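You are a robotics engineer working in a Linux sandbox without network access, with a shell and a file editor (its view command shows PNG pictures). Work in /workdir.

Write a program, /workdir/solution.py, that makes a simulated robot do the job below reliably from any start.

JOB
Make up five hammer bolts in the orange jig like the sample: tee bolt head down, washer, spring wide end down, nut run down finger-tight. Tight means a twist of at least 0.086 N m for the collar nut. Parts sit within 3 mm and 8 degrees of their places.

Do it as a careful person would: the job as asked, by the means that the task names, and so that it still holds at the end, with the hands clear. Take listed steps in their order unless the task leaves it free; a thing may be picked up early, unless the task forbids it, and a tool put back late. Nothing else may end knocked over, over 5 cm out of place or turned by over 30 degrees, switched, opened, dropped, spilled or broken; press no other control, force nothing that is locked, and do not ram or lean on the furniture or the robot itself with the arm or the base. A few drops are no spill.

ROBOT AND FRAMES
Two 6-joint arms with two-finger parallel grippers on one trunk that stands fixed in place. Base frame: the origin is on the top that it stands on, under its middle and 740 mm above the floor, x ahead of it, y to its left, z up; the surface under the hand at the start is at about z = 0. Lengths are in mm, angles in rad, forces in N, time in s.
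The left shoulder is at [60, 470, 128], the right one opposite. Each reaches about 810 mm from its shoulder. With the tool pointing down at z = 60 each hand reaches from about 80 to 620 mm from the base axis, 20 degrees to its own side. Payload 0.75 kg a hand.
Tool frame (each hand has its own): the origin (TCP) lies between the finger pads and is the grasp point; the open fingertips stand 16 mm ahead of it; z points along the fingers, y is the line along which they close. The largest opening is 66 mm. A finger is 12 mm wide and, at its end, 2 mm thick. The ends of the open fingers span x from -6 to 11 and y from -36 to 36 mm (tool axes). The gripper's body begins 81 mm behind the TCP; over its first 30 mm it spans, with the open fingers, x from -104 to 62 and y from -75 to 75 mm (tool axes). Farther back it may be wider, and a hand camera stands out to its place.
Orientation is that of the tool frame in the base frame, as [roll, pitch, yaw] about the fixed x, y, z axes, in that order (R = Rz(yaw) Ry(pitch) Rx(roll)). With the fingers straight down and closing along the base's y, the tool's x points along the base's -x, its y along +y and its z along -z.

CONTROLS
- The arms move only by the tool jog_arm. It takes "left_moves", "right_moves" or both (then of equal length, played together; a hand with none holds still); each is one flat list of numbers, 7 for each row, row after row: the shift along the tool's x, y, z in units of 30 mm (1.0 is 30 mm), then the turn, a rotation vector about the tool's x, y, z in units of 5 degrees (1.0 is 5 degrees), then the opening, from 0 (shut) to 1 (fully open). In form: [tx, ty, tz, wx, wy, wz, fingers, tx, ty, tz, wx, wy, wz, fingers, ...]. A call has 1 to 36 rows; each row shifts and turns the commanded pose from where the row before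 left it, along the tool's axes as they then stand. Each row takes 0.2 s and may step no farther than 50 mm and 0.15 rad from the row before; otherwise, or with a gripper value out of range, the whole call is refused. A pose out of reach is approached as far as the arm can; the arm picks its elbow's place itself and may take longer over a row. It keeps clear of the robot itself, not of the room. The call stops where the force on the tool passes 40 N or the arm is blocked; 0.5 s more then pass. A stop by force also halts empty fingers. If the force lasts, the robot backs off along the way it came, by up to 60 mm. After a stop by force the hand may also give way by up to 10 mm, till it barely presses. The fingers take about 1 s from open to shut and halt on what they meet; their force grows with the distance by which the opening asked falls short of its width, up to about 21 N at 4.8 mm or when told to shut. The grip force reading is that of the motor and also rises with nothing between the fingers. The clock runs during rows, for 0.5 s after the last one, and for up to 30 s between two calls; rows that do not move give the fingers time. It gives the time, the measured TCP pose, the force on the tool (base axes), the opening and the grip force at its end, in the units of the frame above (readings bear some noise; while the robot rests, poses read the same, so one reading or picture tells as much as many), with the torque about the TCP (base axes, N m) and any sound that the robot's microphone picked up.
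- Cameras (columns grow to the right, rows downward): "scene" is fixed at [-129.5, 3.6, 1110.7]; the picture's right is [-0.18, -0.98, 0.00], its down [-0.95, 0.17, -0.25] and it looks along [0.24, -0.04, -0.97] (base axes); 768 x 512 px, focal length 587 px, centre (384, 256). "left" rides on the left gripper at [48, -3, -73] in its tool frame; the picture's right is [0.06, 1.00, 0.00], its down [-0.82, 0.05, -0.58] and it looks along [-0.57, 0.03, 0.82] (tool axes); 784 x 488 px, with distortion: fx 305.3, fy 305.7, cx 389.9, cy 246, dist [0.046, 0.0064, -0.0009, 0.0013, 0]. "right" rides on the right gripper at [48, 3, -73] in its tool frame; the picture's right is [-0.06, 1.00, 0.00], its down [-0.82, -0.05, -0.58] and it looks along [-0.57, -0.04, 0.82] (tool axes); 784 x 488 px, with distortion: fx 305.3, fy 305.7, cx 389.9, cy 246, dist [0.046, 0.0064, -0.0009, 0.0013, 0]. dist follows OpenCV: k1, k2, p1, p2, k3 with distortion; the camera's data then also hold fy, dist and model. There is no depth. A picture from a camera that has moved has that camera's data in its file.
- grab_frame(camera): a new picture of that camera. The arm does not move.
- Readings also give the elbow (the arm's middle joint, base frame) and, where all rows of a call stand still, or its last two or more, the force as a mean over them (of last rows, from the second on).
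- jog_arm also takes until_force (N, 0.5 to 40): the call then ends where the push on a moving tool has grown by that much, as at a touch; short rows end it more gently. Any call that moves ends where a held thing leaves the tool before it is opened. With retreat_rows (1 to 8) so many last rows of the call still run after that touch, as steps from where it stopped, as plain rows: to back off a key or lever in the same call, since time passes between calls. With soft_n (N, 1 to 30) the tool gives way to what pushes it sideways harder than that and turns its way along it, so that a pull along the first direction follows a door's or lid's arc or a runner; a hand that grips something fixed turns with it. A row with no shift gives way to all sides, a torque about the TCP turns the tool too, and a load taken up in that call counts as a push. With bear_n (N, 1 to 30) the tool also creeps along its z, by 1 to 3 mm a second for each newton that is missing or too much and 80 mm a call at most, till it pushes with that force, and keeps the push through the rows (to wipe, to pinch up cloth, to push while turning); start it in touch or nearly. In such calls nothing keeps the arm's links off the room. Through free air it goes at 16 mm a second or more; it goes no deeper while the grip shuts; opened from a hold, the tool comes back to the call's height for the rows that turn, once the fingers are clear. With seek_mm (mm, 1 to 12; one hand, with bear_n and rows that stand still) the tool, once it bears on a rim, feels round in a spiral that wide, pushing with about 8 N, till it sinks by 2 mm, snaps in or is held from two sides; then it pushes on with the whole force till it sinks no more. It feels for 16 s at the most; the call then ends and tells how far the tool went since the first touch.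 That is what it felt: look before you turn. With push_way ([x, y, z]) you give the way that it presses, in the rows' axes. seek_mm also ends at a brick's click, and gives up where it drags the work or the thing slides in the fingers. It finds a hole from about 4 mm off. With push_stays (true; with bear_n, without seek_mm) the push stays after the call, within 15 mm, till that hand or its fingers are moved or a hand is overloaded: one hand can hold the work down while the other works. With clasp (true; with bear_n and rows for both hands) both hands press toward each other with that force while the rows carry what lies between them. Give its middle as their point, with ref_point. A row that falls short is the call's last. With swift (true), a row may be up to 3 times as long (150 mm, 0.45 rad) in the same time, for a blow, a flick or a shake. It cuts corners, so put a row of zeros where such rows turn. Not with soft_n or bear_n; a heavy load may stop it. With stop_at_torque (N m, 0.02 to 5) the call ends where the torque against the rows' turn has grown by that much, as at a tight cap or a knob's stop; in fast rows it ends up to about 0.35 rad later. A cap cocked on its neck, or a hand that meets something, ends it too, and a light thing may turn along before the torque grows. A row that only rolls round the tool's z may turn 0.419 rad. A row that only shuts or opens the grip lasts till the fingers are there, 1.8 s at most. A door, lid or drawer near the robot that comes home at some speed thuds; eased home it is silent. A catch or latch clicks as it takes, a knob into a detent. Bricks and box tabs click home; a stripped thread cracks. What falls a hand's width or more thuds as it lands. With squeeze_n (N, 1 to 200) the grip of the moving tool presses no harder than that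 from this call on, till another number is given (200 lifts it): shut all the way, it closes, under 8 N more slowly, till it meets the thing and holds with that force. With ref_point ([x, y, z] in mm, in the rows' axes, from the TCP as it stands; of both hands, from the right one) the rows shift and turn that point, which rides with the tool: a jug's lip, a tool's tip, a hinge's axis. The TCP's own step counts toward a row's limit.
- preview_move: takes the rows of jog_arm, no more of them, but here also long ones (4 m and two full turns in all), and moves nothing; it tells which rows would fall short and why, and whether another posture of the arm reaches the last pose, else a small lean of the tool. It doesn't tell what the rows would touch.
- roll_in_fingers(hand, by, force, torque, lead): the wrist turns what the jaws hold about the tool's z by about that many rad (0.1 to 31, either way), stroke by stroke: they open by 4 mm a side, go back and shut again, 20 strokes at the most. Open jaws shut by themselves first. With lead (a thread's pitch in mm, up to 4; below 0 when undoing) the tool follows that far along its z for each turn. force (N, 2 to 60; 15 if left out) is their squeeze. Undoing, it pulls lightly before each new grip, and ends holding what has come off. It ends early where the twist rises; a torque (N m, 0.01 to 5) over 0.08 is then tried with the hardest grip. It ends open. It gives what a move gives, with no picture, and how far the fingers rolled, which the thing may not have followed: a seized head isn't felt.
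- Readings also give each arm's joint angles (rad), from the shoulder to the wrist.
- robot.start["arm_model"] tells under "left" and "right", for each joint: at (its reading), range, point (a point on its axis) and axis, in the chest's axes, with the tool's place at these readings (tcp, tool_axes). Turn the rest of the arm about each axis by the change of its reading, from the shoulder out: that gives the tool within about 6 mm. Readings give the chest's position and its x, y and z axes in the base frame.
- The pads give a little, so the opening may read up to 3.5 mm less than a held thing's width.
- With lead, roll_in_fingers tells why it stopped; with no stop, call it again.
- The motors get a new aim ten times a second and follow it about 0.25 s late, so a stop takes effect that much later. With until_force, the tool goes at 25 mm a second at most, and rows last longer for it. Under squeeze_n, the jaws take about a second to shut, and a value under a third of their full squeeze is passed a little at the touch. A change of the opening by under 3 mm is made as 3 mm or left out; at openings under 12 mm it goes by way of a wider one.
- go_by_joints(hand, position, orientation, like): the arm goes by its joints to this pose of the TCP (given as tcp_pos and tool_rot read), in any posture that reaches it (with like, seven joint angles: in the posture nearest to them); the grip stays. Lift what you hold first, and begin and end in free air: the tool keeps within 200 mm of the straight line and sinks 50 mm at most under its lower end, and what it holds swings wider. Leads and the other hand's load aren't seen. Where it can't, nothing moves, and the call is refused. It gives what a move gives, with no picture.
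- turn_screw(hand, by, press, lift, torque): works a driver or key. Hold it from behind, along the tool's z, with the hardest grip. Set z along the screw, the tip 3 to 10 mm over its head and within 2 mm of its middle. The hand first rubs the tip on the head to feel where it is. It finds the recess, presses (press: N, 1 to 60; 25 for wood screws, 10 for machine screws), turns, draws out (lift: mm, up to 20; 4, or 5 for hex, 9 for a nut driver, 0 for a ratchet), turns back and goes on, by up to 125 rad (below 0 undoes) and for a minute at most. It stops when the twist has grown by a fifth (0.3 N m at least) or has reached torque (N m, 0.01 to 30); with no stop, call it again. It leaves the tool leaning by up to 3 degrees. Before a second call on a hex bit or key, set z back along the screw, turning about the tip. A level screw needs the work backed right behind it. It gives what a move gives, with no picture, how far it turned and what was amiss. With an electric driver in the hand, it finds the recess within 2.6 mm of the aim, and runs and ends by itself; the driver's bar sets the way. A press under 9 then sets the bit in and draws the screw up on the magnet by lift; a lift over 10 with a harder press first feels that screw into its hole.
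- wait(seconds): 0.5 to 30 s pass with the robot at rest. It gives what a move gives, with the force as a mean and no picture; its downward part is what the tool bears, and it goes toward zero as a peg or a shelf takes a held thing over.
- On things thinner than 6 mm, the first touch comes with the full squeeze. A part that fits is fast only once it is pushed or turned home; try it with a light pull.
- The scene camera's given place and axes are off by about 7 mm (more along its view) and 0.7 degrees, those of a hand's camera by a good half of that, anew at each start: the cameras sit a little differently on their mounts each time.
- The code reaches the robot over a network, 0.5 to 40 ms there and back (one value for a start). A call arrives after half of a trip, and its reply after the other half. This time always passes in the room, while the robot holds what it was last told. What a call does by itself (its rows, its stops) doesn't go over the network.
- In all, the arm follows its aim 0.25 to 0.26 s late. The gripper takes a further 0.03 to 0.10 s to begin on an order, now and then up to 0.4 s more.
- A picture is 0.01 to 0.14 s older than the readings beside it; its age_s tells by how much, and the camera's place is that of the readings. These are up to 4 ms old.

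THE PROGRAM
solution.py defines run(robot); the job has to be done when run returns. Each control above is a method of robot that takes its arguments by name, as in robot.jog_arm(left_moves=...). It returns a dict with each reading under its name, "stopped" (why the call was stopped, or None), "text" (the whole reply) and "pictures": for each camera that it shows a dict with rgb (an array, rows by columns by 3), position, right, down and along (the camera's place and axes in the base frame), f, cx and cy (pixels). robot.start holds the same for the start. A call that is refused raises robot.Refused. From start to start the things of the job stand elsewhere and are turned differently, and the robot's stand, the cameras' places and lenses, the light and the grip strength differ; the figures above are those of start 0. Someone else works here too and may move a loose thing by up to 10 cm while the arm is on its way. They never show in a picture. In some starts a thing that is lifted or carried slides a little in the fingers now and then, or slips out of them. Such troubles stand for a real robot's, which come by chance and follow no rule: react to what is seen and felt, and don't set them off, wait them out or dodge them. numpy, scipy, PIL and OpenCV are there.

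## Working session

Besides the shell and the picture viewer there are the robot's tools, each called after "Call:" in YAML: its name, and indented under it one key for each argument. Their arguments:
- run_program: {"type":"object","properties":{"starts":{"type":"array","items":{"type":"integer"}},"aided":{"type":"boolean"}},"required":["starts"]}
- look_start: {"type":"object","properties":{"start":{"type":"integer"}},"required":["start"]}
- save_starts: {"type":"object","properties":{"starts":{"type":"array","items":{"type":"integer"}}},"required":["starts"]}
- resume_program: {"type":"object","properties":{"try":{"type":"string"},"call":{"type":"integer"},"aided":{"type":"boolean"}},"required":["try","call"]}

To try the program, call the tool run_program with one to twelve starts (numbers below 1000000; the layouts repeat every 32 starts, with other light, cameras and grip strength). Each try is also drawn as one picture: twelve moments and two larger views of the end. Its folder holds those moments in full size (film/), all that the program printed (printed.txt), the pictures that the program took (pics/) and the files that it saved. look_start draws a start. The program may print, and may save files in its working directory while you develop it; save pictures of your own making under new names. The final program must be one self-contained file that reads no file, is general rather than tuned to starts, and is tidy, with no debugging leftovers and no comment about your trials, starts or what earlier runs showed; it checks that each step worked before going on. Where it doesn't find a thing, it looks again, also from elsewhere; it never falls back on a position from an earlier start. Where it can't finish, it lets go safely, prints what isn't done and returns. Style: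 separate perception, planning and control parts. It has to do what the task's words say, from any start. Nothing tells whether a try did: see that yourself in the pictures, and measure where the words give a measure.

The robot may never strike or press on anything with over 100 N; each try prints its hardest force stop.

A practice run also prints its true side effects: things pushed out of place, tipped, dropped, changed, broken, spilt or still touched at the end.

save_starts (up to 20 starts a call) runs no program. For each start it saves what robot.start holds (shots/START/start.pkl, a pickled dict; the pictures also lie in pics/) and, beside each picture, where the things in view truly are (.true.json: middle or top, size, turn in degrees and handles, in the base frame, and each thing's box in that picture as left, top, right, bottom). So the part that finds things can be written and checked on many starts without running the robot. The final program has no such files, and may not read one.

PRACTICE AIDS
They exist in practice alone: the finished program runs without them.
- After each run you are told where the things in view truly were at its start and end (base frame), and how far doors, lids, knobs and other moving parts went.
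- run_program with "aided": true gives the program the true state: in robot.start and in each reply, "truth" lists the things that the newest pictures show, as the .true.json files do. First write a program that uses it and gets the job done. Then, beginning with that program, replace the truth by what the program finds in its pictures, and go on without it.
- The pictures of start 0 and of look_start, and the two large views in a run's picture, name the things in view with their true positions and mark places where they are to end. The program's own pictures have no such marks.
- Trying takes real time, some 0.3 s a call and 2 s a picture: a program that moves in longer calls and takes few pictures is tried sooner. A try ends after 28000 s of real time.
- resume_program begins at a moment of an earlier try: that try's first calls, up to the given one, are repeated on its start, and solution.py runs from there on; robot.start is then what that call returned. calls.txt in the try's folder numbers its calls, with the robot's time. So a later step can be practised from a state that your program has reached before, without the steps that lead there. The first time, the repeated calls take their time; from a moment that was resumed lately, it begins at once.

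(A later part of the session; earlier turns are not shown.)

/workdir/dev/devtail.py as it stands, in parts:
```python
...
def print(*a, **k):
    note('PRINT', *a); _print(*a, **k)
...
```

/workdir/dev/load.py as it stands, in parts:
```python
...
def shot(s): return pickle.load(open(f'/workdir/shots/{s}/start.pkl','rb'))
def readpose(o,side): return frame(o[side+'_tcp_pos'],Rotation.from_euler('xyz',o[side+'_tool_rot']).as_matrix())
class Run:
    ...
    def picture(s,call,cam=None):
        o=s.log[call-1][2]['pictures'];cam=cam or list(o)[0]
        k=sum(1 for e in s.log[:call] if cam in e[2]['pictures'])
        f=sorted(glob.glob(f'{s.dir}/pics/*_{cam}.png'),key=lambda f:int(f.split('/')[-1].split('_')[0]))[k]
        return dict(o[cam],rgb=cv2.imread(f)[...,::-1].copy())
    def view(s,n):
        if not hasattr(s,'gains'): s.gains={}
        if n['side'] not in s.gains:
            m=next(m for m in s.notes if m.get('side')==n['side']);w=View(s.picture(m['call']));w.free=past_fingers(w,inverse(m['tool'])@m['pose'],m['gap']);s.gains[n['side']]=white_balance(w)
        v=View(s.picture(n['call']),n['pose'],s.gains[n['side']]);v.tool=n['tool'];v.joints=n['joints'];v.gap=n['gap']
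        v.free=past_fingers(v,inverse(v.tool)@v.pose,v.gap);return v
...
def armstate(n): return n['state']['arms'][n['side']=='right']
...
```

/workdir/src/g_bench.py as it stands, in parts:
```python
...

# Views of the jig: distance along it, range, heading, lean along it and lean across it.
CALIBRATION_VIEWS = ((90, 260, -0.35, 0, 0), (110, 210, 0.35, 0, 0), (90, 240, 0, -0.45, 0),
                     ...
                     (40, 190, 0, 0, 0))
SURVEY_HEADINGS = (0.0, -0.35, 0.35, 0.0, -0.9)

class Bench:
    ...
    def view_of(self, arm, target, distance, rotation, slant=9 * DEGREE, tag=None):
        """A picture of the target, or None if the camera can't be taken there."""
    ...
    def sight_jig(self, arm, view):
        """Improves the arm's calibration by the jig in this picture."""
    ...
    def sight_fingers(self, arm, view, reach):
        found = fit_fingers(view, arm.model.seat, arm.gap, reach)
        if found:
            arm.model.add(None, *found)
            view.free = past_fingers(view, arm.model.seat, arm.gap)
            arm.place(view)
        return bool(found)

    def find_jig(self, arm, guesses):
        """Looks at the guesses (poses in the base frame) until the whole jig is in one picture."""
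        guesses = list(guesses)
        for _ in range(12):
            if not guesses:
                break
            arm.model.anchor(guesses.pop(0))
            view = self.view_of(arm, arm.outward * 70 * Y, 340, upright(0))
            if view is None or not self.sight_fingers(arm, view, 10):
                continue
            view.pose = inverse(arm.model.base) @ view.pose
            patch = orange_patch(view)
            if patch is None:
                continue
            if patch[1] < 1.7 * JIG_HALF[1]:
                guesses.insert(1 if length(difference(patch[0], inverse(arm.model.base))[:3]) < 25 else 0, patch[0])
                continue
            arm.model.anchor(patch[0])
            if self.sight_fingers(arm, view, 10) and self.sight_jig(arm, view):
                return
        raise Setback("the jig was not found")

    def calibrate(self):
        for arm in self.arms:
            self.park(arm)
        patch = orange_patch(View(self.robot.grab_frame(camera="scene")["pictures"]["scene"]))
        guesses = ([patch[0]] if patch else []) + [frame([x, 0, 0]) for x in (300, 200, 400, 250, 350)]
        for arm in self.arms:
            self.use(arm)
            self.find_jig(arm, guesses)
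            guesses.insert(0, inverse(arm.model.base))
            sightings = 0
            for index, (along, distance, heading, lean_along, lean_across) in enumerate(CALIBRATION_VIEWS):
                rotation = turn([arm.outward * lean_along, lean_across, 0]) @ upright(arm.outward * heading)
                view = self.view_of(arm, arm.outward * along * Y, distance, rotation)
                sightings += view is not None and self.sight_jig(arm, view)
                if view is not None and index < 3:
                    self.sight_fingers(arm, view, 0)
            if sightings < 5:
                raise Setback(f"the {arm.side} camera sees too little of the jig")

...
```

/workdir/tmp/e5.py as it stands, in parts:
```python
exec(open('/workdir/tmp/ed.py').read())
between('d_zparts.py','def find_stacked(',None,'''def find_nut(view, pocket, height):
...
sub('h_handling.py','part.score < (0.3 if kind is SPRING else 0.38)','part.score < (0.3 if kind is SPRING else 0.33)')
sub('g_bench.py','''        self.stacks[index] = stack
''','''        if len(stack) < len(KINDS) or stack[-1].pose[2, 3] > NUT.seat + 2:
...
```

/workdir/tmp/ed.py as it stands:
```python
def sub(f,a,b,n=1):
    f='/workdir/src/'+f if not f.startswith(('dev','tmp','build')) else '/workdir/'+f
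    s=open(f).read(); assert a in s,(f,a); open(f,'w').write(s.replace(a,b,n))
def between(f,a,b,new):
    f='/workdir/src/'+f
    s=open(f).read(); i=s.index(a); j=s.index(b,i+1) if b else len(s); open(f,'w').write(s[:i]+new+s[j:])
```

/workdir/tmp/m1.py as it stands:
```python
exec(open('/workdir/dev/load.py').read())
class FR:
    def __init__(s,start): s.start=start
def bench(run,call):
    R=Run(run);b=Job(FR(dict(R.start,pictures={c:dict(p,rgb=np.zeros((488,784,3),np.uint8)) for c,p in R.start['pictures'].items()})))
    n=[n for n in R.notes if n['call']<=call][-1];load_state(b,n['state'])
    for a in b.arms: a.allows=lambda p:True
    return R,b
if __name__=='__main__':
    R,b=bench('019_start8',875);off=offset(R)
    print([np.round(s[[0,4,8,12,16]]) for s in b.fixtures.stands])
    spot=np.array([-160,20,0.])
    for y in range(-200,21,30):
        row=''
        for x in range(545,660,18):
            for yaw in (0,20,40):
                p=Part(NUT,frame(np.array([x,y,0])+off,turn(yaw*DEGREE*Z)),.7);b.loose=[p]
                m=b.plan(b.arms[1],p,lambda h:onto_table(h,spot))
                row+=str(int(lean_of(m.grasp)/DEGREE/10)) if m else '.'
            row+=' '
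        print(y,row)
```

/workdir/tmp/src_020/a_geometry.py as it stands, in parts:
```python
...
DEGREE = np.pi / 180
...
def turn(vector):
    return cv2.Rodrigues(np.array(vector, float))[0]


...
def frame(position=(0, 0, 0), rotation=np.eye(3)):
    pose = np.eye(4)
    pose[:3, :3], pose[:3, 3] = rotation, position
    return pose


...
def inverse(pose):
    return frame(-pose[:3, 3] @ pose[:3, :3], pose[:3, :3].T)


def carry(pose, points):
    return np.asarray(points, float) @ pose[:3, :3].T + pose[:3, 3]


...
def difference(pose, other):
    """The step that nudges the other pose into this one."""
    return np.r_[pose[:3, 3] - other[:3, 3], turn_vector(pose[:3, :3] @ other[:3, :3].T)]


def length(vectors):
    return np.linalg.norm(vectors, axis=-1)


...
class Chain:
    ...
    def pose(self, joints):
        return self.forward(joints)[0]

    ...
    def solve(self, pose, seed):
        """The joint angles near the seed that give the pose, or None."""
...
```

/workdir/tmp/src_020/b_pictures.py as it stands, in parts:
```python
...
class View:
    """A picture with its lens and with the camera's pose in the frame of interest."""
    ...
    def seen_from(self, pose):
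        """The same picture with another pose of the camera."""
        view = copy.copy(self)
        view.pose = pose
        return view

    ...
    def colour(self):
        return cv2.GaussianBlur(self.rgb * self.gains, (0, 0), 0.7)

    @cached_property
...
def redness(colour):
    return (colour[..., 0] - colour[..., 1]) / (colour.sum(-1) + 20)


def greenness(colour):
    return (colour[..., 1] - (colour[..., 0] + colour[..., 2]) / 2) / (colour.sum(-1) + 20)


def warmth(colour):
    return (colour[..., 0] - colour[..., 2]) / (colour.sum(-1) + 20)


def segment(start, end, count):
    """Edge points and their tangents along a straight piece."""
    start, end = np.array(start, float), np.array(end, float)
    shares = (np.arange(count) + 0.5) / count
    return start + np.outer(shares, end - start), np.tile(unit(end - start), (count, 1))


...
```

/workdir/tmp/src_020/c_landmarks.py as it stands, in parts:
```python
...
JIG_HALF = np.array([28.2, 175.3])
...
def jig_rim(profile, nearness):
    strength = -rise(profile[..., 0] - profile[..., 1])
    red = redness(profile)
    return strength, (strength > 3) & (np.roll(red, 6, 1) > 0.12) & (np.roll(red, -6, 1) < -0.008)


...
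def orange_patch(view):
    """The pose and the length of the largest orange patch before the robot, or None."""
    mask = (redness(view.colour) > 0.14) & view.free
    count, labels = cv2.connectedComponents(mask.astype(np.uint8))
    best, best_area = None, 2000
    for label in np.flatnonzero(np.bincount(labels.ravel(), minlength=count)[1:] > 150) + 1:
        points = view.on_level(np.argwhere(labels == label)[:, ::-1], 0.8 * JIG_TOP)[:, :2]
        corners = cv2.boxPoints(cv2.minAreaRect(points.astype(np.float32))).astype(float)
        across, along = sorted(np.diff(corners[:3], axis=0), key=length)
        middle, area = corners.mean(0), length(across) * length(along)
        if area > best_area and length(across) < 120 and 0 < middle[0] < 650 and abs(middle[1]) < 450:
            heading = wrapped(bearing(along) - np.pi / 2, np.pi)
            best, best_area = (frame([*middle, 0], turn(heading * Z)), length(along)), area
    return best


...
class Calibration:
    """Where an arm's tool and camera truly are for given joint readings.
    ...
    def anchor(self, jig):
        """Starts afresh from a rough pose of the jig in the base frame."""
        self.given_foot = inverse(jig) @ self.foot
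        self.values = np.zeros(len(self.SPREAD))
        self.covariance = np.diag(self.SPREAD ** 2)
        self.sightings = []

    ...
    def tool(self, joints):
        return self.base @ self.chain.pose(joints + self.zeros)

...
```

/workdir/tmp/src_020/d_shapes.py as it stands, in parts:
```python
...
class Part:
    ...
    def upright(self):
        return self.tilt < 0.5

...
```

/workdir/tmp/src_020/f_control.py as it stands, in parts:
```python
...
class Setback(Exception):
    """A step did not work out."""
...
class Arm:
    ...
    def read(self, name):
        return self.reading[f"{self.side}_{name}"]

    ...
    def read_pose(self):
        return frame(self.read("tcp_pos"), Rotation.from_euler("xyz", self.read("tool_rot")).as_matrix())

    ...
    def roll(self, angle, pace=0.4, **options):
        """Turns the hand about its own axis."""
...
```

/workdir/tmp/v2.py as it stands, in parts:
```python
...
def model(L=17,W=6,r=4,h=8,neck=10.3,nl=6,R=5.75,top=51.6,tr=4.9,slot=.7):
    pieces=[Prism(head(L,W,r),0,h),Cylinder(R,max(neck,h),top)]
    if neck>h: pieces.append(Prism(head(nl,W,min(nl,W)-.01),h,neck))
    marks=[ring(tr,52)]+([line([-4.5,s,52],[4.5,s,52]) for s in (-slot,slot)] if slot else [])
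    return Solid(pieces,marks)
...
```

View /workdir/tmp/a.png

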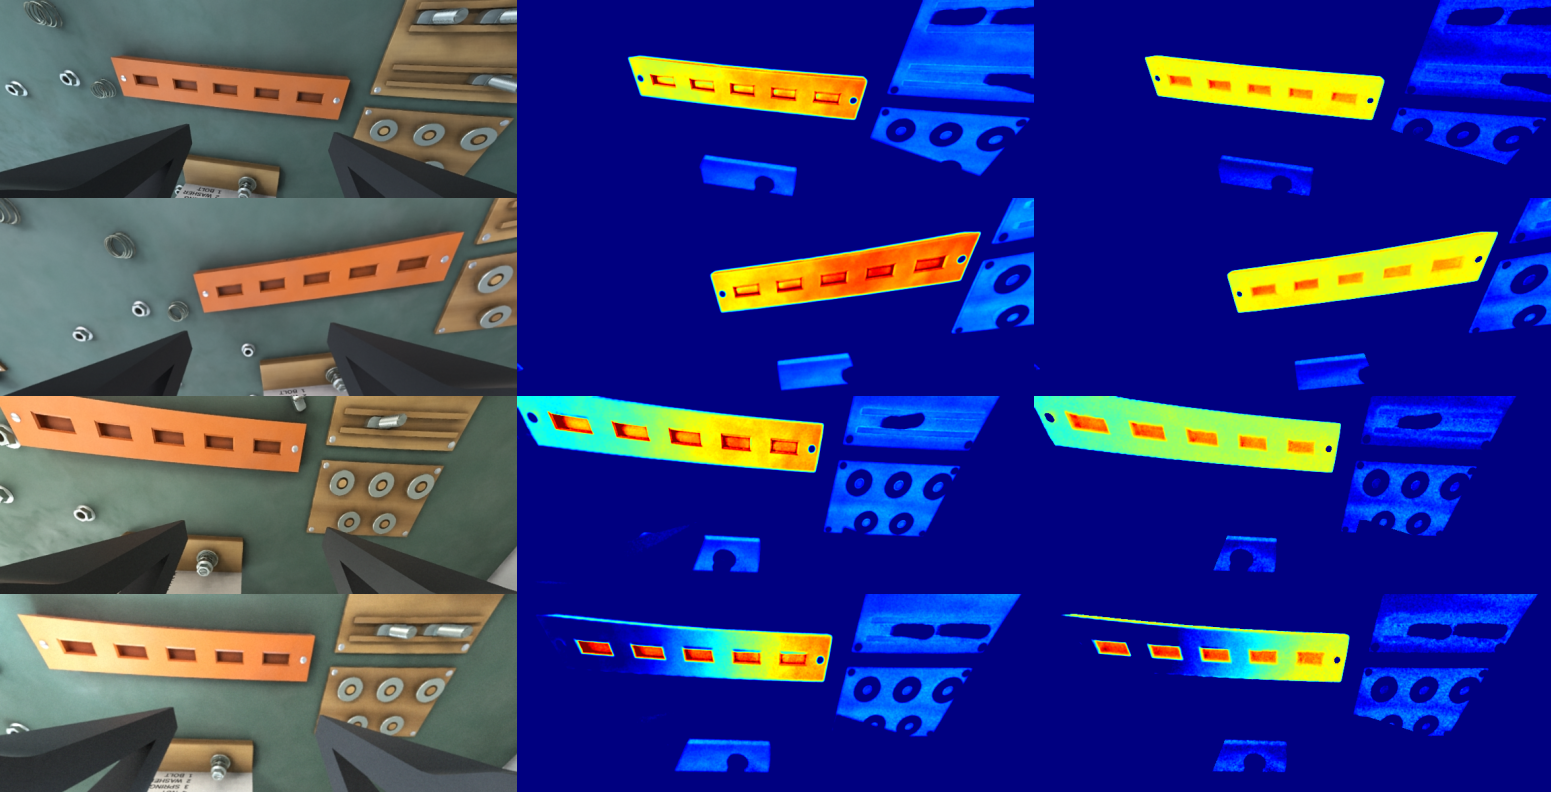

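```bash
cd /workdir && cat > tmp/j3.py <<'EOF'
exec(open('/workdir/dev/load.py').read())
for r,a,b in (('020_start19',(50,95),(450,125)),('020_start18',(50,65),(440,105)),('020_start20',None,None)):
    if a is None: break
    R=Run(r);v=R.view(R.notes[0]);raw=cv2.blur(v.rgb,(3,3))
    print(r,v.gains,[tuple(int(x) for x in raw[int(a[1]+(b[1]-a[1])*t),int(a[0]+(b[0]-a[0])*t)]) for t in np.linspace(0,1,10)])
EOF
python3 tmp/j3.py
```

```text
020_start19 [0.94 1.   0.98] [(147, 185, 177), (255, 244, 177), (255, 237, 170), (254, 230, 165), (254, 205, 127), (254, 190, 113), (253, 173, 94), (254, 158, 90), (241, 139, 80), (240, 135, 71)]
020_start18 [0.92 1.   1.02] [(255, 176, 110), (255, 173, 110), (255, 169, 108), (253, 163, 102), (247, 150, 84), (243, 143, 77), (239, 139, 70), (231, 135, 74), (217, 123, 65), (218, 121, 60)]
```

```bash
cd /workdir && cat > tmp/e6.py <<'EOF'
exec(open('/workdir/tmp/ed.py').read())
sub('b_pictures.py','''        return cv2.GaussianBlur(self.rgb * self.gains, (0, 0), 0.7)
''','''        """The balanced picture; the red of overexposed orange is made up from its green and blue."""
        red, green, blue = np.moveaxis(self.rgb * self.gains, 2, 0)
        clipped = (self.rgb[..., 0] > 248) & (green > 1.2 * blue)
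        red = np.maximum(red, clipped * (green + 1.4 * (green - blue)))
        return cv2.GaussianBlur(np.dstack([red, green, blue]), (0, 0), 0.7)
''')
sub('b_pictures.py','''def segment(start''','''def orange(colour):
    return (greenness(colour) < 0) & (warmth(colour) > 0.08)


def segment(start''')
sub('c_landmarks.py','''    red = redness(profile)
    return strength, (strength > 3) & (np.roll(red, 6, 1) > 0.12) & (np.roll(red, -6, 1) < -0.008)
''','''    return strength, (strength > 3) & np.roll(orange(profile), 6, 1) & np.roll(redness(profile) < -0.008, -6, 1)
''')
sub('c_landmarks.py','''    red = redness(profile)
    return strength, (strength > 3) & (np.roll(red, 6, 1) > 0.08) & (np.roll(red, -6, 1) > 0.12)
''','''    return strength, (strength > 3) & np.roll(orange(profile), 6, 1) & np.roll(orange(profile), -6, 1)
''')
sub('c_landmarks.py','mask = (redness(view.colour) > 0.14) & view.free','mask = orange(view.colour) & view.free')
sub('c_landmarks.py','length(across) < 120','length(across) < 100')
between('g_bench.py','    def find_jig(','    def calibrate','''    def find_jig(self, arm, guesses):
        """Looks at the guesses (poses in the base frame), from several sides, until it has the whole jig in sight."""
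        for guess in guesses:
            for along, distance, heading in SEARCH_VIEWS:
                arm.model.anchor(guess)
                view = self.view_of(arm, arm.outward * along * Y, distance, upright(arm.outward * heading))
                if view is None or not self.sight_fingers(arm, view, 10):
                    continue
                patch = orange_patch(view.seen_from(inverse(arm.model.base) @ view.pose))
                if patch is None:
                    break
                guess, seen_length = patch
                arm.model.anchor(guess)
                if seen_length > 1.7 * JIG_HALF[1] and self.sight_fingers(arm, view, 10) and self.sight_jig(arm, view):
                    return
        raise Setback("the jig was not found")

''')
sub('g_bench.py','SURVEY_HEADINGS =','''SEARCH_VIEWS = ((70, 340, 0), (30, 360, 0), (0, 380, -0.3), (90, 380, 0.3), (40, 340, -0.6))
SURVEY_HEADINGS =''')
sub('g_bench.py','# Views of the jig: distance along it, range, heading, lean along it and lean across it.','# Views of the jig: distance along it, range, heading and, to calibrate, the leans along and across it.')
EOF
python3 tmp/e6.py; cat > tmp/j4.py <<'EOF'
exec(open('/workdir/tmp/m1.py').read().split("if __name__")[0])
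import glob
for r in sorted(glob.glob('/workdir/runs/020_*')+glob.glob('/workdir/runs/019_*')):
  r=r.split('/')[-1];R=Run(r);out=[]
  p=orange_patch(View(R.picture(5)));out.append(p and (p[0][:2,3].round().tolist(),round(p[1])))
  for side in ('left','right'):
    N=[n for n in R.notes if n['side']==side]
    if not N: continue
    n=N[0];R,b=bench(r,n['call']);arm=b.arms[side=='right'];v=R.view(n);arm.reading=[o for nm,k,o in R.log[:n['call']] if 'clock' in o][-1]
    f=b.sight_fingers(arm,v,10);v.pose=inverse(arm.model.base)@v.pose;p=orange_patch(v)
    arm.model.anchor(p[0]);b.sight_fingers(arm,v,10);ok=b.sight_jig(arm,v)
    m=Calibration(arm.chain,arm.model.given_seat);m.__dict__.update(R.notes[-1]['state']['arms'][side=='right']['model'])
    out.append((round(p[1]),ok,difference(v.pose,m.tool(v.joints)@m.seat)[:3].round(1).tolist()))
  print(r,*out)
print([ (s,round((orange_patch(View(shot(s)['pictures']['scene'])) or (0,0))[1])) for s in range(32)])
EOF
python3 tmp/j4.py
```

```text
019_start1 ([296.0, -36.0], 369) (349, True, [5.5, 1.7, 0.2]) (356, True, [3.5, 0.8, 0.5])
019_start10 ([311.0, 92.0], 378) (345, True, [6.2, 0.6, 0.8]) (365, True, [-1.9, 0.6, -0.7])
019_start2 ([289.0, 47.0], 250) (359, True, [1.4, 1.7, -0.1]) (357, True, [5.0, 1.0, 0.9])
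019_start22 ([283.0, -24.0], 372) (351, True, [2.2, 1.5, 0.2]) (354, True, [5.0, 3.7, 3.0])
019_start25 ([261.0, -16.0], 359) (352, True, [3.8, 1.4, -0.1]) (359, True, [5.7, 0.4, 0.6])
019_start3 ([323.0, 15.0], 391) (353, True, [5.2, 0.3, 0.6]) (358, True, [3.6, 1.1, 0.7])
019_start8 ([312.0, -102.0], 217) (357, True, [-0.5, 1.2, -0.5]) (360, True, [3.2, -0.2, 0.1])
020_start11 ([204.0, -16.0], 361) (352, True, [0.3, 1.3, -0.5]) (350, True, [9.0, 3.8, 2.9])
020_start13 ([301.0, 75.0], 355) (370, True, [5.5, 1.1, 0.4]) (356, True, [1.6, 0.6, 0.6])
020_start14 ([217.0, 211.0], 112) (346, True, [0.4, 1.1, -0.3]) (363, True, [8.8, 3.4, 3.7])
020_start18 ([290.0, -2.0], 403) (364, True, [4.3, 27.8, -0.4])
020_start19 ([303.0, -4.0], 352) (363, True, [1.2, 105.9, -4.3])
020_start20 ([294.0, -45.0], 385) (352, True, [2.1, 1.6, -0.2]) (360, True, [1.2, 3.0, 2.4])
020_start23 ([227.0, 27.0], 367) (356, True, [1.3, 2.8, 0.2]) (363, True, [4.1, 1.0, 0.7])
020_start30 ([297.0, 142.0], 306) (370, True, [2.0, 2.2, -0.9]) (357, True, [-1.0, 0.3, -0.2])
020_start31 ([303.0, -13.0], 364) (366, True, [3.4, 1.6, -0.2]) (354, True, [6.1, 0.9, 0.9])
020_start5 ([261.0, -13.0], 356) (357, True, [4.5, 1.5, 0.2]) (356, True, [5.0, 0.4, 0.9])
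020_start8 ([312.0, -100.0], 219) (357, True, [0.0, 1.4, -0.3]) (360, True, [5.2, 0.0, -0.1])
020_start9 ([305.0, -4.0], 356) (360, True, [5.4, 2.1, -0.4]) (354, True, [2.3, 1.0, 0.4])
[(0, 356), (1, 369), (2, 375), (3, 392), (4, 361), (5, 357), (6, 359), (7, 188), (8, 214), (9, 357), (10, 378), (11, 360), (12, 371), (13, 355), (14, 143), (15, 256), (16, 360), (17, 358), (18, 403), (19, 350), (20, 385), (21, 378), (22, 372), (23, 366), (24, 372), (25, 358), (26, 359), (27, 372), (28, 356), (29, 347), (30, 139), (31, 365)]
```

```bash
cd /workdir && grep -n "" runs/020_start20/notes.txt | sed -n 1,200p | grep -B7 -m3 "PRINT" | cut -c1-140
```

```text
20:140 entry [-0.2 -0.1 1.2]
21:142 down [0.9 -0.4 0.8]
22:144 seated 0.44 [0.7 -0.4 0.0]
23:145 DIRECT bolt left [-34.4 274.2 31.7] 1 16.00
24:147 loose bolt 0.69 [-0.5 0.7 0.2] 5.60 0.96
25:155 low 0.68 [0.3 -0.2 -0.4] [0.1 0.1 -0.7]
26:160 held 0.52 [-0.1 0.2 -0.5 -0.3 -0.5 -0.4]
27:173 PRINT Setback: the bolt does not come over its place.
--
72:342 low 0.82 [-0.1 0.0 -0.0] [0.2 0.0 0.8]
73:347 held 0.83 [-0.2 0.1 -0.0 -0.3 0.2 -1.3]
74:352 loose washer 0.88 [0.0 -0.6 -4.4] -0.23 0.29
75:352 DIRECT washer left [-181.3 23.5 1.9] 1 16.00
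76:354 loose washer 0.85 [0.0 0.3 0.1] -0.18 0.34
77:357 low 0.76 [0.2 0.4 0.0] [0.0 -0.5 -0.0]
78:361 held 0.66 [-0.8 -0.1 -0.0 0.1 0.1 0.1]
79:374 PRINT Setback: the washer does not come over its place.
80:378 held 0.78 [-0.0 0.0 0.0 -0.1 0.1 -0.1]
81:383 loose washer 0.85 [0.3 -0.1 -0.3] -0.10 0.29
82:383 DIRECT washer left [-220.1 99.0 2.0] 1 16.00
83:385 loose washer 0.85 [-0.2 -0.2 -0.0] -0.07 0.18
84:393 low 0.79 [-0.0 -0.2 -0.1] [0.3 1.0 -0.5]
85:397 held 0.69 [0.3 0.1 -1.0 -0.2 -1.2 -1.1]
86:410 PRINT Setback: the washer does not come over its place.
```

```bash
cd /workdir && cat tmp/lg.py; python3 tmp/lg.py 020_start20 358 374 q | cut -c1-200; python3 - <<'EOF'
exec(open('/workdir/tmp/m1.py').read().split("if __name__")[0])
R,b=bench('020_start20',361);a=b.arms[0];print(a.trim*1e3)
np.set_printoptions(precision=1)
for c in range(358,375):
    nm,k,o=R.log[c-1]
    if 'clock' in o:
        a.reading=o;print(c,(a.pose[:3,3]),(a.joints*1e3),[l for l in o['text'].split('\n') if 'reach' in l or 'short' in l])
for n in R.notes:
    if 300<n['call']<500 and n['tag'] in('over','low'): print(n['call'],armstate(n)['trim']*1e3)
EOF
```

```text
exec(open('/workdir/dev/load.py').read())
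R=Run(sys.argv[1]);a,b=int(sys.argv[2]),int(sys.argv[3])
side='left'
for i in range(a,b+1):
    nm,k,o=R.log[i-1]
    if nm=='grab_frame': print(i,'look',k['camera']);continue
    side=k.get('hand') or ('left' if 'left_moves' in k else 'right' if 'right_moves' in k else side)
    m=np.reshape(k.get(side+'_moves',np.zeros(7)),(-1,7))
    txt=[l for l in o['text'].split('\n') if ':' not in l[:22] and l.strip()]
    print(i,nm[:3],side[0],len(m),'d',(m[:,:3].sum(0)*30).round(1),'op',round(m[-1,6]*66),'pos',np.array(o[side+'_tcp_pos']),'F',np.array(o[side+'_wrist_force']).round(),'gap',o[side+'_gripper_width'],'q',np.array(o[side+'_joint angles'])[[0,1,3,4,5,6]].round(2) if len(sys.argv)>4 else '',(o['stopped'] or '')[:60],*[t[:150] for t in txt][:2] if len(sys.argv)>5 else '')
358 jog l 2 d [0. 0. 0.] op 0 pos [128.7   5.7  22.7] F [-1.  1. -0.] gap 33.7 q [ 1.37  0.39  1.77  0.19  0.73 -0.67] 
359 jog l 11 d [-22.7   2.4 -76.2] op 0 pos [127.7   7.2 103.4] F [-1. -0. -1.] gap 33.7 q [ 1.37  0.26  1.67  0.16  0.96 -0.62] 
360 jog l 17 d [-43.8 197.1  14. ] op 0 pos [308.4 -79.1  99.8] F [-6. 12. -4.] gap 33.7 q [ 1.1   0.77  0.83  0.13  1.28 -0.56] 
361 look left
362 jog l 3 d [ 4.1 -0.5 10.3] op 0 pos [310.1 -79.1  87.8] F [  6. -13.   3.] gap 33.7 q [ 1.11  0.8   0.82  0.12  1.29 -0.56] 
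363 jog l 3 d [ 0.6 -0.5  1.6] op 0 pos [309.7 -78.   87.2] F [-5. 10. -4.] gap 33.7 q [ 1.11  0.8   0.81  0.12  1.3  -0.56] 
364 jog l 3 d [ 0.  -0.4 -0. ] op 0 pos [309.4 -78.5  87.4] F [-1.  3. -2.] gap 33.7 q [ 1.11  0.8   0.81  0.12  1.3  -0.56] 
365 jog l 3 d [ 0.1 -0.3 -0.1] op 0 pos [308.4 -78.3  88.6] F [ 2. -6.  1.] gap 33.7 q [ 1.11  0.8   0.81  0.12  1.31 -0.56] 
366 jog l 3 d [ 0.2 -0.1 -0.1] op 0 pos [309.4 -78.7  88.1] F [ 3. -6.  0.] gap 33.7 q [ 1.11  0.8   0.81  0.12  1.3  -0.56] 
367 jog l 3 d [ 0.1 -0.3 -0. ] op 0 pos [309.9 -79.6  86.1] F [-4. 10. -2.] gap 33.7 q [ 1.11  0.81  0.8   0.12  1.3  -0.56] 
368 jog l 3 d [-0.1 -0.2  0. ] op 0 pos [309.5 -80.1  83.4] F [  8. -14.   3.] gap 33.7 q [ 1.11  0.81  0.81  0.12  1.29 -0.55] 
369 jog l 3 d [-0. -0. -0.] op 0 pos [309.2 -80.4  83.3] F [  7. -15.   2.] gap 33.7 q [ 1.11  0.81  0.81  0.12  1.29 -0.56] 
370 jog l 3 d [ 0.1  0.1 -0. ] op 0 pos [309.  -80.2  83.3] F [  8. -14.   2.] gap 33.7 q [ 1.11  0.81  0.81  0.12  1.29 -0.56] 
371 jog l 3 d [ 0.1  0.1 -0. ] op 0 pos [308.9 -80.4  86.7] F [ 4. -5.  1.] gap 33.7 q [ 1.11  0.81  0.8   0.12  1.3  -0.56] 
372 jog l 3 d [ 0.3  0.1 -0.1] op 0 pos [308.9 -80.9  86.1] F [-5. 10. -4.] gap 33.7 q [ 1.11  0.82  0.79  0.12  1.31 -0.56] 
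373 jog l 3 d [ 0.2 -0.  -1.2] op 0 pos [310.4 -81.3  87.1] F [ 4. -8.  2.] gap 33.7 q [ 1.11  0.82  0.79  0.12  1.31 -0.56] 
374 jog l 3 d [ 0.1 -0.3 -0.9] op 0 pos [310.7 -80.6  90.9] F [ 1. -2.  0.] gap 33.7 q [ 1.11  0.8   0.8   0.12  1.3  -0.56] 
[  0.68 -13.18  16.     3.54  -6.    -2.61]
358 [-181.2   25.1   18.7] [1369.1  392.5 1773.4  194.1  727.7 -674.1] []
359 [-182.6   25.9   99.5] [1370.8  265.5 1669.7  157.1  954.9 -619.5] []
360 [ -1.9 -60.1  95.5] [1104.   771.5  832.9  132.4 1282.9 -565.2] []
362 [ -0.1 -60.1  83.5] [1105.8  799.4  817.2  118.4 1290.  -563.9] []
363 [ -0.5 -59.   82.9] [1105.9  802.5  812.2  117.2 1300.3 -563.7] []
364 [ -0.8 -59.5  83.1] [1107.6  802.3  811.9  114.4 1299.  -555.5] []
365 [ -1.8 -59.3  84.3] [1107.9  802.8  806.6  117.3 1307.5 -563.4] []
366 [ -0.8 -59.8  83.9] [1107.   803.1  808.2  116.6 1301.7 -557.9] []
367 [ -0.3 -60.6  81.8] [1107.3  810.2  801.4  115.3 1302.2 -562.5] []
368 [ -0.7 -61.   79.1] [1108.5  810.5  810.   114.8 1291.9 -553. ] []
369 [ -1.  -61.2  79. ] [1108.6  810.1  811.6  116.5 1289.9 -560.1] []
370 [ -1.2 -61.   79. ] [1108.5  810.1  811.4  117.3 1291.5 -559.8] []
371 [ -1.3 -61.3  82.4] [1108.3  809.8  800.7  118.5 1301.9 -560.4] []
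372 [ -1.3 -61.8  81.8] [1108.3  816.2  790.5  119.7 1308.9 -560.4] []
373 [  0.1 -62.2  82.8] [1106.2  815.   790.1  120.2 1305.1 -564.7] []
374 [  0.5 -61.6  86.6] [1107.   804.1  798.6  115.  1300.3 -559.1] []
317 [-4.4 -5.3 10.   2.3 -3.  -6. ]
321 [-2.9 -7.8 14.8  2.8 -6.  -4.4]
342 [-2.6 -7.7 15.9  2.3 -6.  -3.6]
357 [-0.6 -8.4 15.7  4.6 -6.  -4.2]
361 [  0.7 -13.2  16.    3.5  -6.   -2.6]
393 [ 4.6 -7.8  5.6  3.4 -3.6  4.6]
397 [  3.1 -11.5  10.6   3.5  -6.    1.4]
425 [  5.  -10.5   9.8   1.7  -1.9   6. ]
429 [  2.9 -12.1  12.5   2.4  -5.6   3.1]
456 [  1.5 -12.7  13.3   3.9  -3.6   0.3]
460 [  1.2 -15.5  16.    2.8  -6.   -0.5]
490 [  2.9 -11.2   9.4   0.6  -5.1   5.6]
494 [  2.6 -13.7  12.4   1.3  -5.4   4.4]
```

```bash
cd /workdir && cat > tmp/c1.py <<'EOF'
exec(open('/workdir/tmp/m1.py').read().split("if __name__")[0])
np.set_printoptions(precision=1)
r=sys.argv[1];R,b=bench(r,100);side=sys.argv[2];a=b.arms[side=='right']
# replay commanded pose
cmd=readpose(R.start,side)
for c,(nm,k,o) in enumerate(R.log,1):
    if nm=='go_by_joints' and k['hand']==side:
        cmd=frame(k['position'],Rotation.from_euler('xyz',k['orientation']).as_matrix());a.reading=o
        q=a.chain.solve(cmd,a.joints);print(c,'GO',(a.joints-q)*1e3)
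    if nm=='jog_arm' and side+'_moves' in k:
        far=0
        for row in np.reshape(k[side+'_moves'],(-1,7)):
            cmd=cmd@frame(row[:3]*30,turn(row[3:6]*5*DEGREE));far=max(far,length(carry(cmd,-200*Z)-a.chain.shoulder))
        a.reading=o;q=a.chain.solve(cmd,a.joints)
        n=len(k[side+'_moves'])//7
        if int(sys.argv[3])<=c<=int(sys.argv[4]) and (n>8 or o['stopped'] or 'reach' in o['text']):
            print(c,n,'far',round(far),'end',round(length(carry(cmd,-200*Z)-a.chain.shoulder)),'r',round(length((cmd[:3,3]-a.chain.shoulder)[:2])),None if q is None else (a.joints-q)*1e3,a.read_pose[:3,3]-cmd[:3,3],(o['stopped'] or '')[:20],'OUT' if 'reach' in o['text'] else '')
EOF
python3 tmp/c1.py 020_start20 left 1 400 | cut -c1-150 | awk 'NR%2==0 || /GO|OUT/' | head -70
```

```text
1 GO [ 0.5 18.6  6.4 -0.5 -0.1  0.1]
2 14 far 483 end 367 r 232 [-0.3 10.1  7.4 -2.2 -1.3 -0.1] [-0.4  0.5 -4.5]  
8 11 far 552 end 545 r 476 [ 2.3 26.7  5.4  0.1 -0.6  2.2] [ -0.5  -1.4 -14.3]  
12 22 far 506 end 406 r 414 [ 2.2 13.8  8.7 -4.8 -2.1  2.8] [-1.3  1.1 -8.8]  
16 19 far 579 end 578 r 498 [ 0.  23.4 13.7 -4.7 -1.4 -4.5] [ -0.6   1.8 -15.4]  
20 19 far 499 end 453 r 428 [-2.  17.7 11.9 -2.1 -4.2 -3.1] [ -0.1   2.1 -11.3]  
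24 29 far 503 end 351 r 325 [ 2.9  6.   8.3 -7.4 -0.4  2.6] [-1.9  0.9 -5.3]  
29 28 far 549 end 367 r 232 [-0.8  3.2  5.   1.1  3.  -4.3] [-1.5  0.1 -2.2]  
69 10 far 443 end 441 r 267 [-2.6 13.5  3.7  1.8  3.2 -0.2] [ 0.5 -0.4 -4.4]  
73 9 far 472 end 471 r 332 [ 2.3 13.4  1.4  0.4  4.6  0.5] [-0.2 -1.1 -4.9]  
85 11 far 349 end 348 r 283 [-0.4  6.8 11.5  0.2  1.9 -3. ] [-0.2  3.8 -5.2]  
101 22 far 487 end 284 r 204 [-3.2  6.8  5.6 -0.8  2.5 -7.7] [-1.6  2.2 -2.6]  
109 25 far 558 end 557 r 497 [-2.1 23.4  9.4  1.2  2.2  0.1] [ -0.5   2.3 -14.1]  
131 10 far 319 end 317 r 245 [-5.3 12.1  7.   1.6  2.  -7.4] [-0.9  2.5 -4.9]  
146 18 far 587 end 303 r 310 [-2.2 11.9 -0.4 -0.1 10.6 -2.6] [-1.2  1.8 -4.2]  
158 32 far 583 end 583 r 609 [-0.7 21.9 19.2  2.6  0.7 -1.8] [ -1.3   2.8 -20.2]  
176 10 far 393 end 369 r 398 [-1.2 11.9 13.3  3.7  3.4 -2.5] [-0.6  5.8 -9. ]  
192 11 far 392 end 391 r 392 [ 3.6  6.6 16.   0.5 -0.4  2.7] [-2.1  4.4 -7.9]  
215 36 far 581 end 386 r 345 [-3.9 24.7  5.1  4.7 -3.1 -5.6] [-0.4  1.  -9.9]  
227 10 far 340 end 338 r 272 [-4.1  1.2 16.3 -0.7  1.3 -5.8] [-3.5  4.  -5. ]  
229 9 far 511 end 494 r 477 [  0.2  21.7  19.1   2.3 -10.6  -0.3] [ -1.2   4.7 -15.8]  
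264 14 far 389 end 387 r 351 [ -9.1   8.4  16.2   0.9   0.6 -10.4] [-3.2  5.5 -7.4]  
274 9 far 388 end 386 r 350 [-3.6 11.7 14.  -1.3  1.1 -4.9] [-3.6  4.1 -7.9]  
279 11 far 470 end 461 r 449 [-2.8 13.7 20.4  1.2 -2.5 -7.1] [ -3.3   6.6 -11.6]  
287 10 far 363 end 339 r 324 [ -4.5   7.7  23.    3.8 -10.2  -8.5] [-6.6  3.7 -7.9]  
297 26 far 524 end 523 r 498 [-2.2 15.6 24.9  3.5 -7.1 -4.9] [ -2.3   4.8 -15.2]  
309 22 far 525 end 423 r 390 [-4.3 11.2 19.8  2.2 -6.8 -8.2] [-4.2  3.2 -9.8]  
319 9 far 424 end 422 r 389 [-3.6 12.2 23.   2.7 -8.6 -6.1] [ -5.1   3.2 -11. ]  
329 10 far 573 end 566 r 555 [ 0.3 16.4 27.3  1.8 -7.9 -1.7] [ -3.3   5.5 -17.2]  
337 10 far 449 end 430 r 419 [-3.2 11.9 20.3  3.2 -3.3 -6.2] [ -6.1   4.6 -10.2]  
345 30 far 503 end 502 r 476 [-1.4 14.4 23.3  4.2 -8.2 -2.9] [ -0.9   5.  -13.7]  
351 11 far 504 end 503 r 479 [-1.2 10.7 20.6  4.1 -4.  -3.6] [ -1.    4.9 -11.2]  
355 11 far 454 end 433 r 478 [-0.8 18.2 19.2  6.5 -4.5 -6.6] [ -1.8   7.3 -14.2]  
360 17 far 581 end 580 r 610 [  2.1   2.8  55.3   1.5 -19.5  -0.5] [ -4.3   5.5 -20.2]  
377 9 far 377 end 358 r 396 [ 7.6 15.7  9.5  1.1  2.6  5.4] [-3.6  5.2 -9.1]  
386 11 far 375 end 351 r 398 [ 5.4 10.8 14.3  4.5  0.  -0.8] [-3.2  6.4 -8.3]  
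396 22 far 582 end 582 r 608 [  1.4  11.1  41.1   2.7 -12.4  -2.1] [ -3.7   4.5 -20.5]  
```

```bash
cd /workdir && cat runs/020_start5/notes.txt | cut -c1-170 | sed -n 1,75p
```

```text
78 SURVEY w0.83 w0.81 w0.79 n0.78 n0.76 n0.75 w0.74 n0.73 w0.73 b0.69 b0.69 n0.67 b0.65 b0.62 s0.60 b0.59 s0.58 s0.53 s0.50 s0.48 b0.30 b0.28 s0.33/99 b0.27 b0.26 n0.27/1
79 DIRECT bolt left [-282.5 303.9 25.9] 4 16.00
82 loose bolt 0.80 [0.2 -1.2 0.4] 0.24 0.47
90 low 0.54 [-0.3 -0.0 -0.2] [-0.0 -1.0 0.5]
96 held 0.42 [0.1 -0.1 -0.4 -0.6 0.1 0.2]
97 entry [0.4 0.4 0.7]
101 down [-0.3 -0.5 -2.2]
103 seated 0.44 [0.2 -0.3 0.0]
105 DIRECT bolt left [-94.9 304.6 32.1] 3 8.00
107 loose bolt 0.77 [-0.4 -0.3 -0.0] 5.97 0.37
111 low 0.69 [0.0 0.1 0.3] [0.2 -0.5 0.6]
116 held 0.57 [-0.3 0.0 0.2 -0.2 -0.1 1.1]
118 entry [-0.4 -0.1 0.6]
120 down [0.3 -0.8 -0.9]
122 seated 0.56 [0.4 -0.5 0.0]
123 DIRECT bolt left [-34.8 274.4 31.6] 2 0.00
125 loose bolt 0.75 [-0.7 0.6 0.5] 5.80 0.86
131 low 0.71 [0.3 -0.3 -0.0] [-0.0 0.3 -0.2]
136 held 0.56 [-0.3 0.3 0.2 -0.3 -0.1 0.1]
140 entry [0.6 0.2 -1.1]
142 down [0.1 -0.1 -0.6]
144 seated 0.57 [0.0 -0.3 0.0]
145 DIRECT bolt left [-272.9 163.4 25.9] 1 16.00
147 loose bolt 0.57 [-0.5 0.6 -0.0] -0.13 0.12
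150 low 0.60 [-0.2 0.1 1.1] [0.3 0.1 0.0]
156 held 0.41 [-0.0 0.1 0.0 -0.2 0.4 0.3]
157 entry [-0.1 -0.4 -1.1]
161 down [1.0 -0.4 6.8]
161 PRINT Setback: the bolt does not go down.
165 held 0.41 [0.5 0.3 -0.2 0.6 0.8 3.4]
170 loose bolt 0.68 [-1.2 2.1 -1.6] -0.59 0.99
173 stacked 0.00 0.00 0.01 0.06 5.95
173 STACK 1 0 0
173 DIRECT bolt left [78.9 27.1 25.7] 1 16.00
176 loose bolt 0.67 [0.2 -0.3 -0.3] -0.65 0.38
180 low 0.64 [0.1 -0.3 -0.8] [0.1 0.2 -0.1]
182 !! stopped in row 7 (left hand): the held thing left the tool; the commanded pose is now the measured one
182 PRINT Setback: a bolt slipped out of the fingers.
210 SURVEY w0.83 w0.82 n0.76 n0.76 w0.75 w0.74 n0.74 n0.74 w0.69 n0.69 b0.67 s0.62 s0.55 s0.55 s0.54 s0.48 b0.39/91 b0.29 b0.26 w0.26 b0.26 b0.24 b0.24 n0.24/110 s0.24/99
211 RELAY bolt left [-94.6 365.4 32.3] [-140.1 20.3 49.1] 25.00
214 loose bolt 0.77 [-0.3 -0.2 -0.1] 6.04 0.32
217 low 0.73 [0.1 -0.0 0.5] [0.2 -0.2 0.0]
222 held 0.36 [-0.4 0.1 0.2 -0.6 -0.4 0.6]
227 loose bolt 0.27 [5.7 9.7 -1.0] -0.10 0.62
227 PRINT Setback: a bolt is not where it was seen.
255 SURVEY w0.82 w0.82 n0.78 w0.77 w0.77 w0.77 n0.76 n0.75 n0.73 n0.67 b0.63 s0.56 s0.55 s0.53 s0.51 s0.47 s0.39/100 b0.30 s0.32/100 b0.26 b0.29/90 n0.25 n0.24 b0.24 w0.2
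255 DIRECT bolt left [-139.6 24.9 26.0] 1 16.00
258 loose bolt 0.68 [-0.3 -0.9 -0.2] -0.40 0.76
261 low 0.58 [-0.3 0.3 0.5] [-0.2 0.4 -0.8]
266 held 0.49 [-0.4 -0.0 -0.1 0.3 -0.2 0.9]
271 entry [0.3 -0.3 0.3]
273 down [0.2 -1.0 -0.4]
275 seated 0.52 [0.4 -0.9 0.0]
276 RELAY bolt left [218.5 78.7 26.0] [-120.0 25.0 50.8] 16.00
281 PRINT Setback: the left arm was stopped on its way.
282 RELAY bolt left [218.5 78.7 26.0] [-120.1 25.0 50.8] 16.00
284 !! stopped in row 8 (left hand): the force on the tool passed its limit at 55 N (the readings are from after the stop); the commanded pose is now the measured one
286 !! stopped in row 6 (left hand): the force on the tool passed its limit at 64 N (the readings are from after the stop); the commanded pose is now the measured one
288 !! stopped in row 4 (left hand): the force on the tool passed its limit at 61 N (the readings are from after the stop); the commanded pose is now the measured one
288 PRINT Setback: the left arm was stopped on its way.
289 RELAY bolt left [218.5 78.7 26.0] [-120.1 25.0 50.8] 16.00
291 !! stopped in row 7 (left hand): the force on the tool passed its limit at 40 N (the readings are from after the stop); the commanded pose is now the measured one
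293 !! stopped in row 5 (left hand): the force on the tool passed its limit at 40 N (the readings are from after the stop); the commanded pose is now the measured one
295 !! stopped in row 5 (left hand): the force on the tool passed its limit at 46 N (the readings are from after the stop); the commanded pose is now the measured one
295 PRINT Setback: the left arm was stopped on its way.
296 RELAY bolt left [218.5 78.7 26.0] [-119.9 21.2 49.7] 16.00
298 !! stopped in row 28 (left hand): the force on the tool passed its limit at 40 N (the readings are from after the stop); the commanded pose is now the measured one
300 !! stopped in row 11 (left hand): the force on the tool passed its limit at 41 N (the readings are from after the stop); the commanded pose is now the measured one
302 PRINT Setback: the left arm was stopped on its way.
303 RELAY bolt left [218.5 78.7 26.0] [-119.9 21.2 49.7] 16.00
306 loose nut 0.17 [-15.9 1.5 -19.5] -0.06 0.17
306 PRINT Giving up: dev: too many setbacks.
306 PRINT Not done: pocket 1 lacks its bolt, washer, spring, nut.
306 PRINT Not done: pocket 2 lacks its washer, spring, nut.
306 PRINT Not done: pocket 3 lacks its washer, spring, nut.
```

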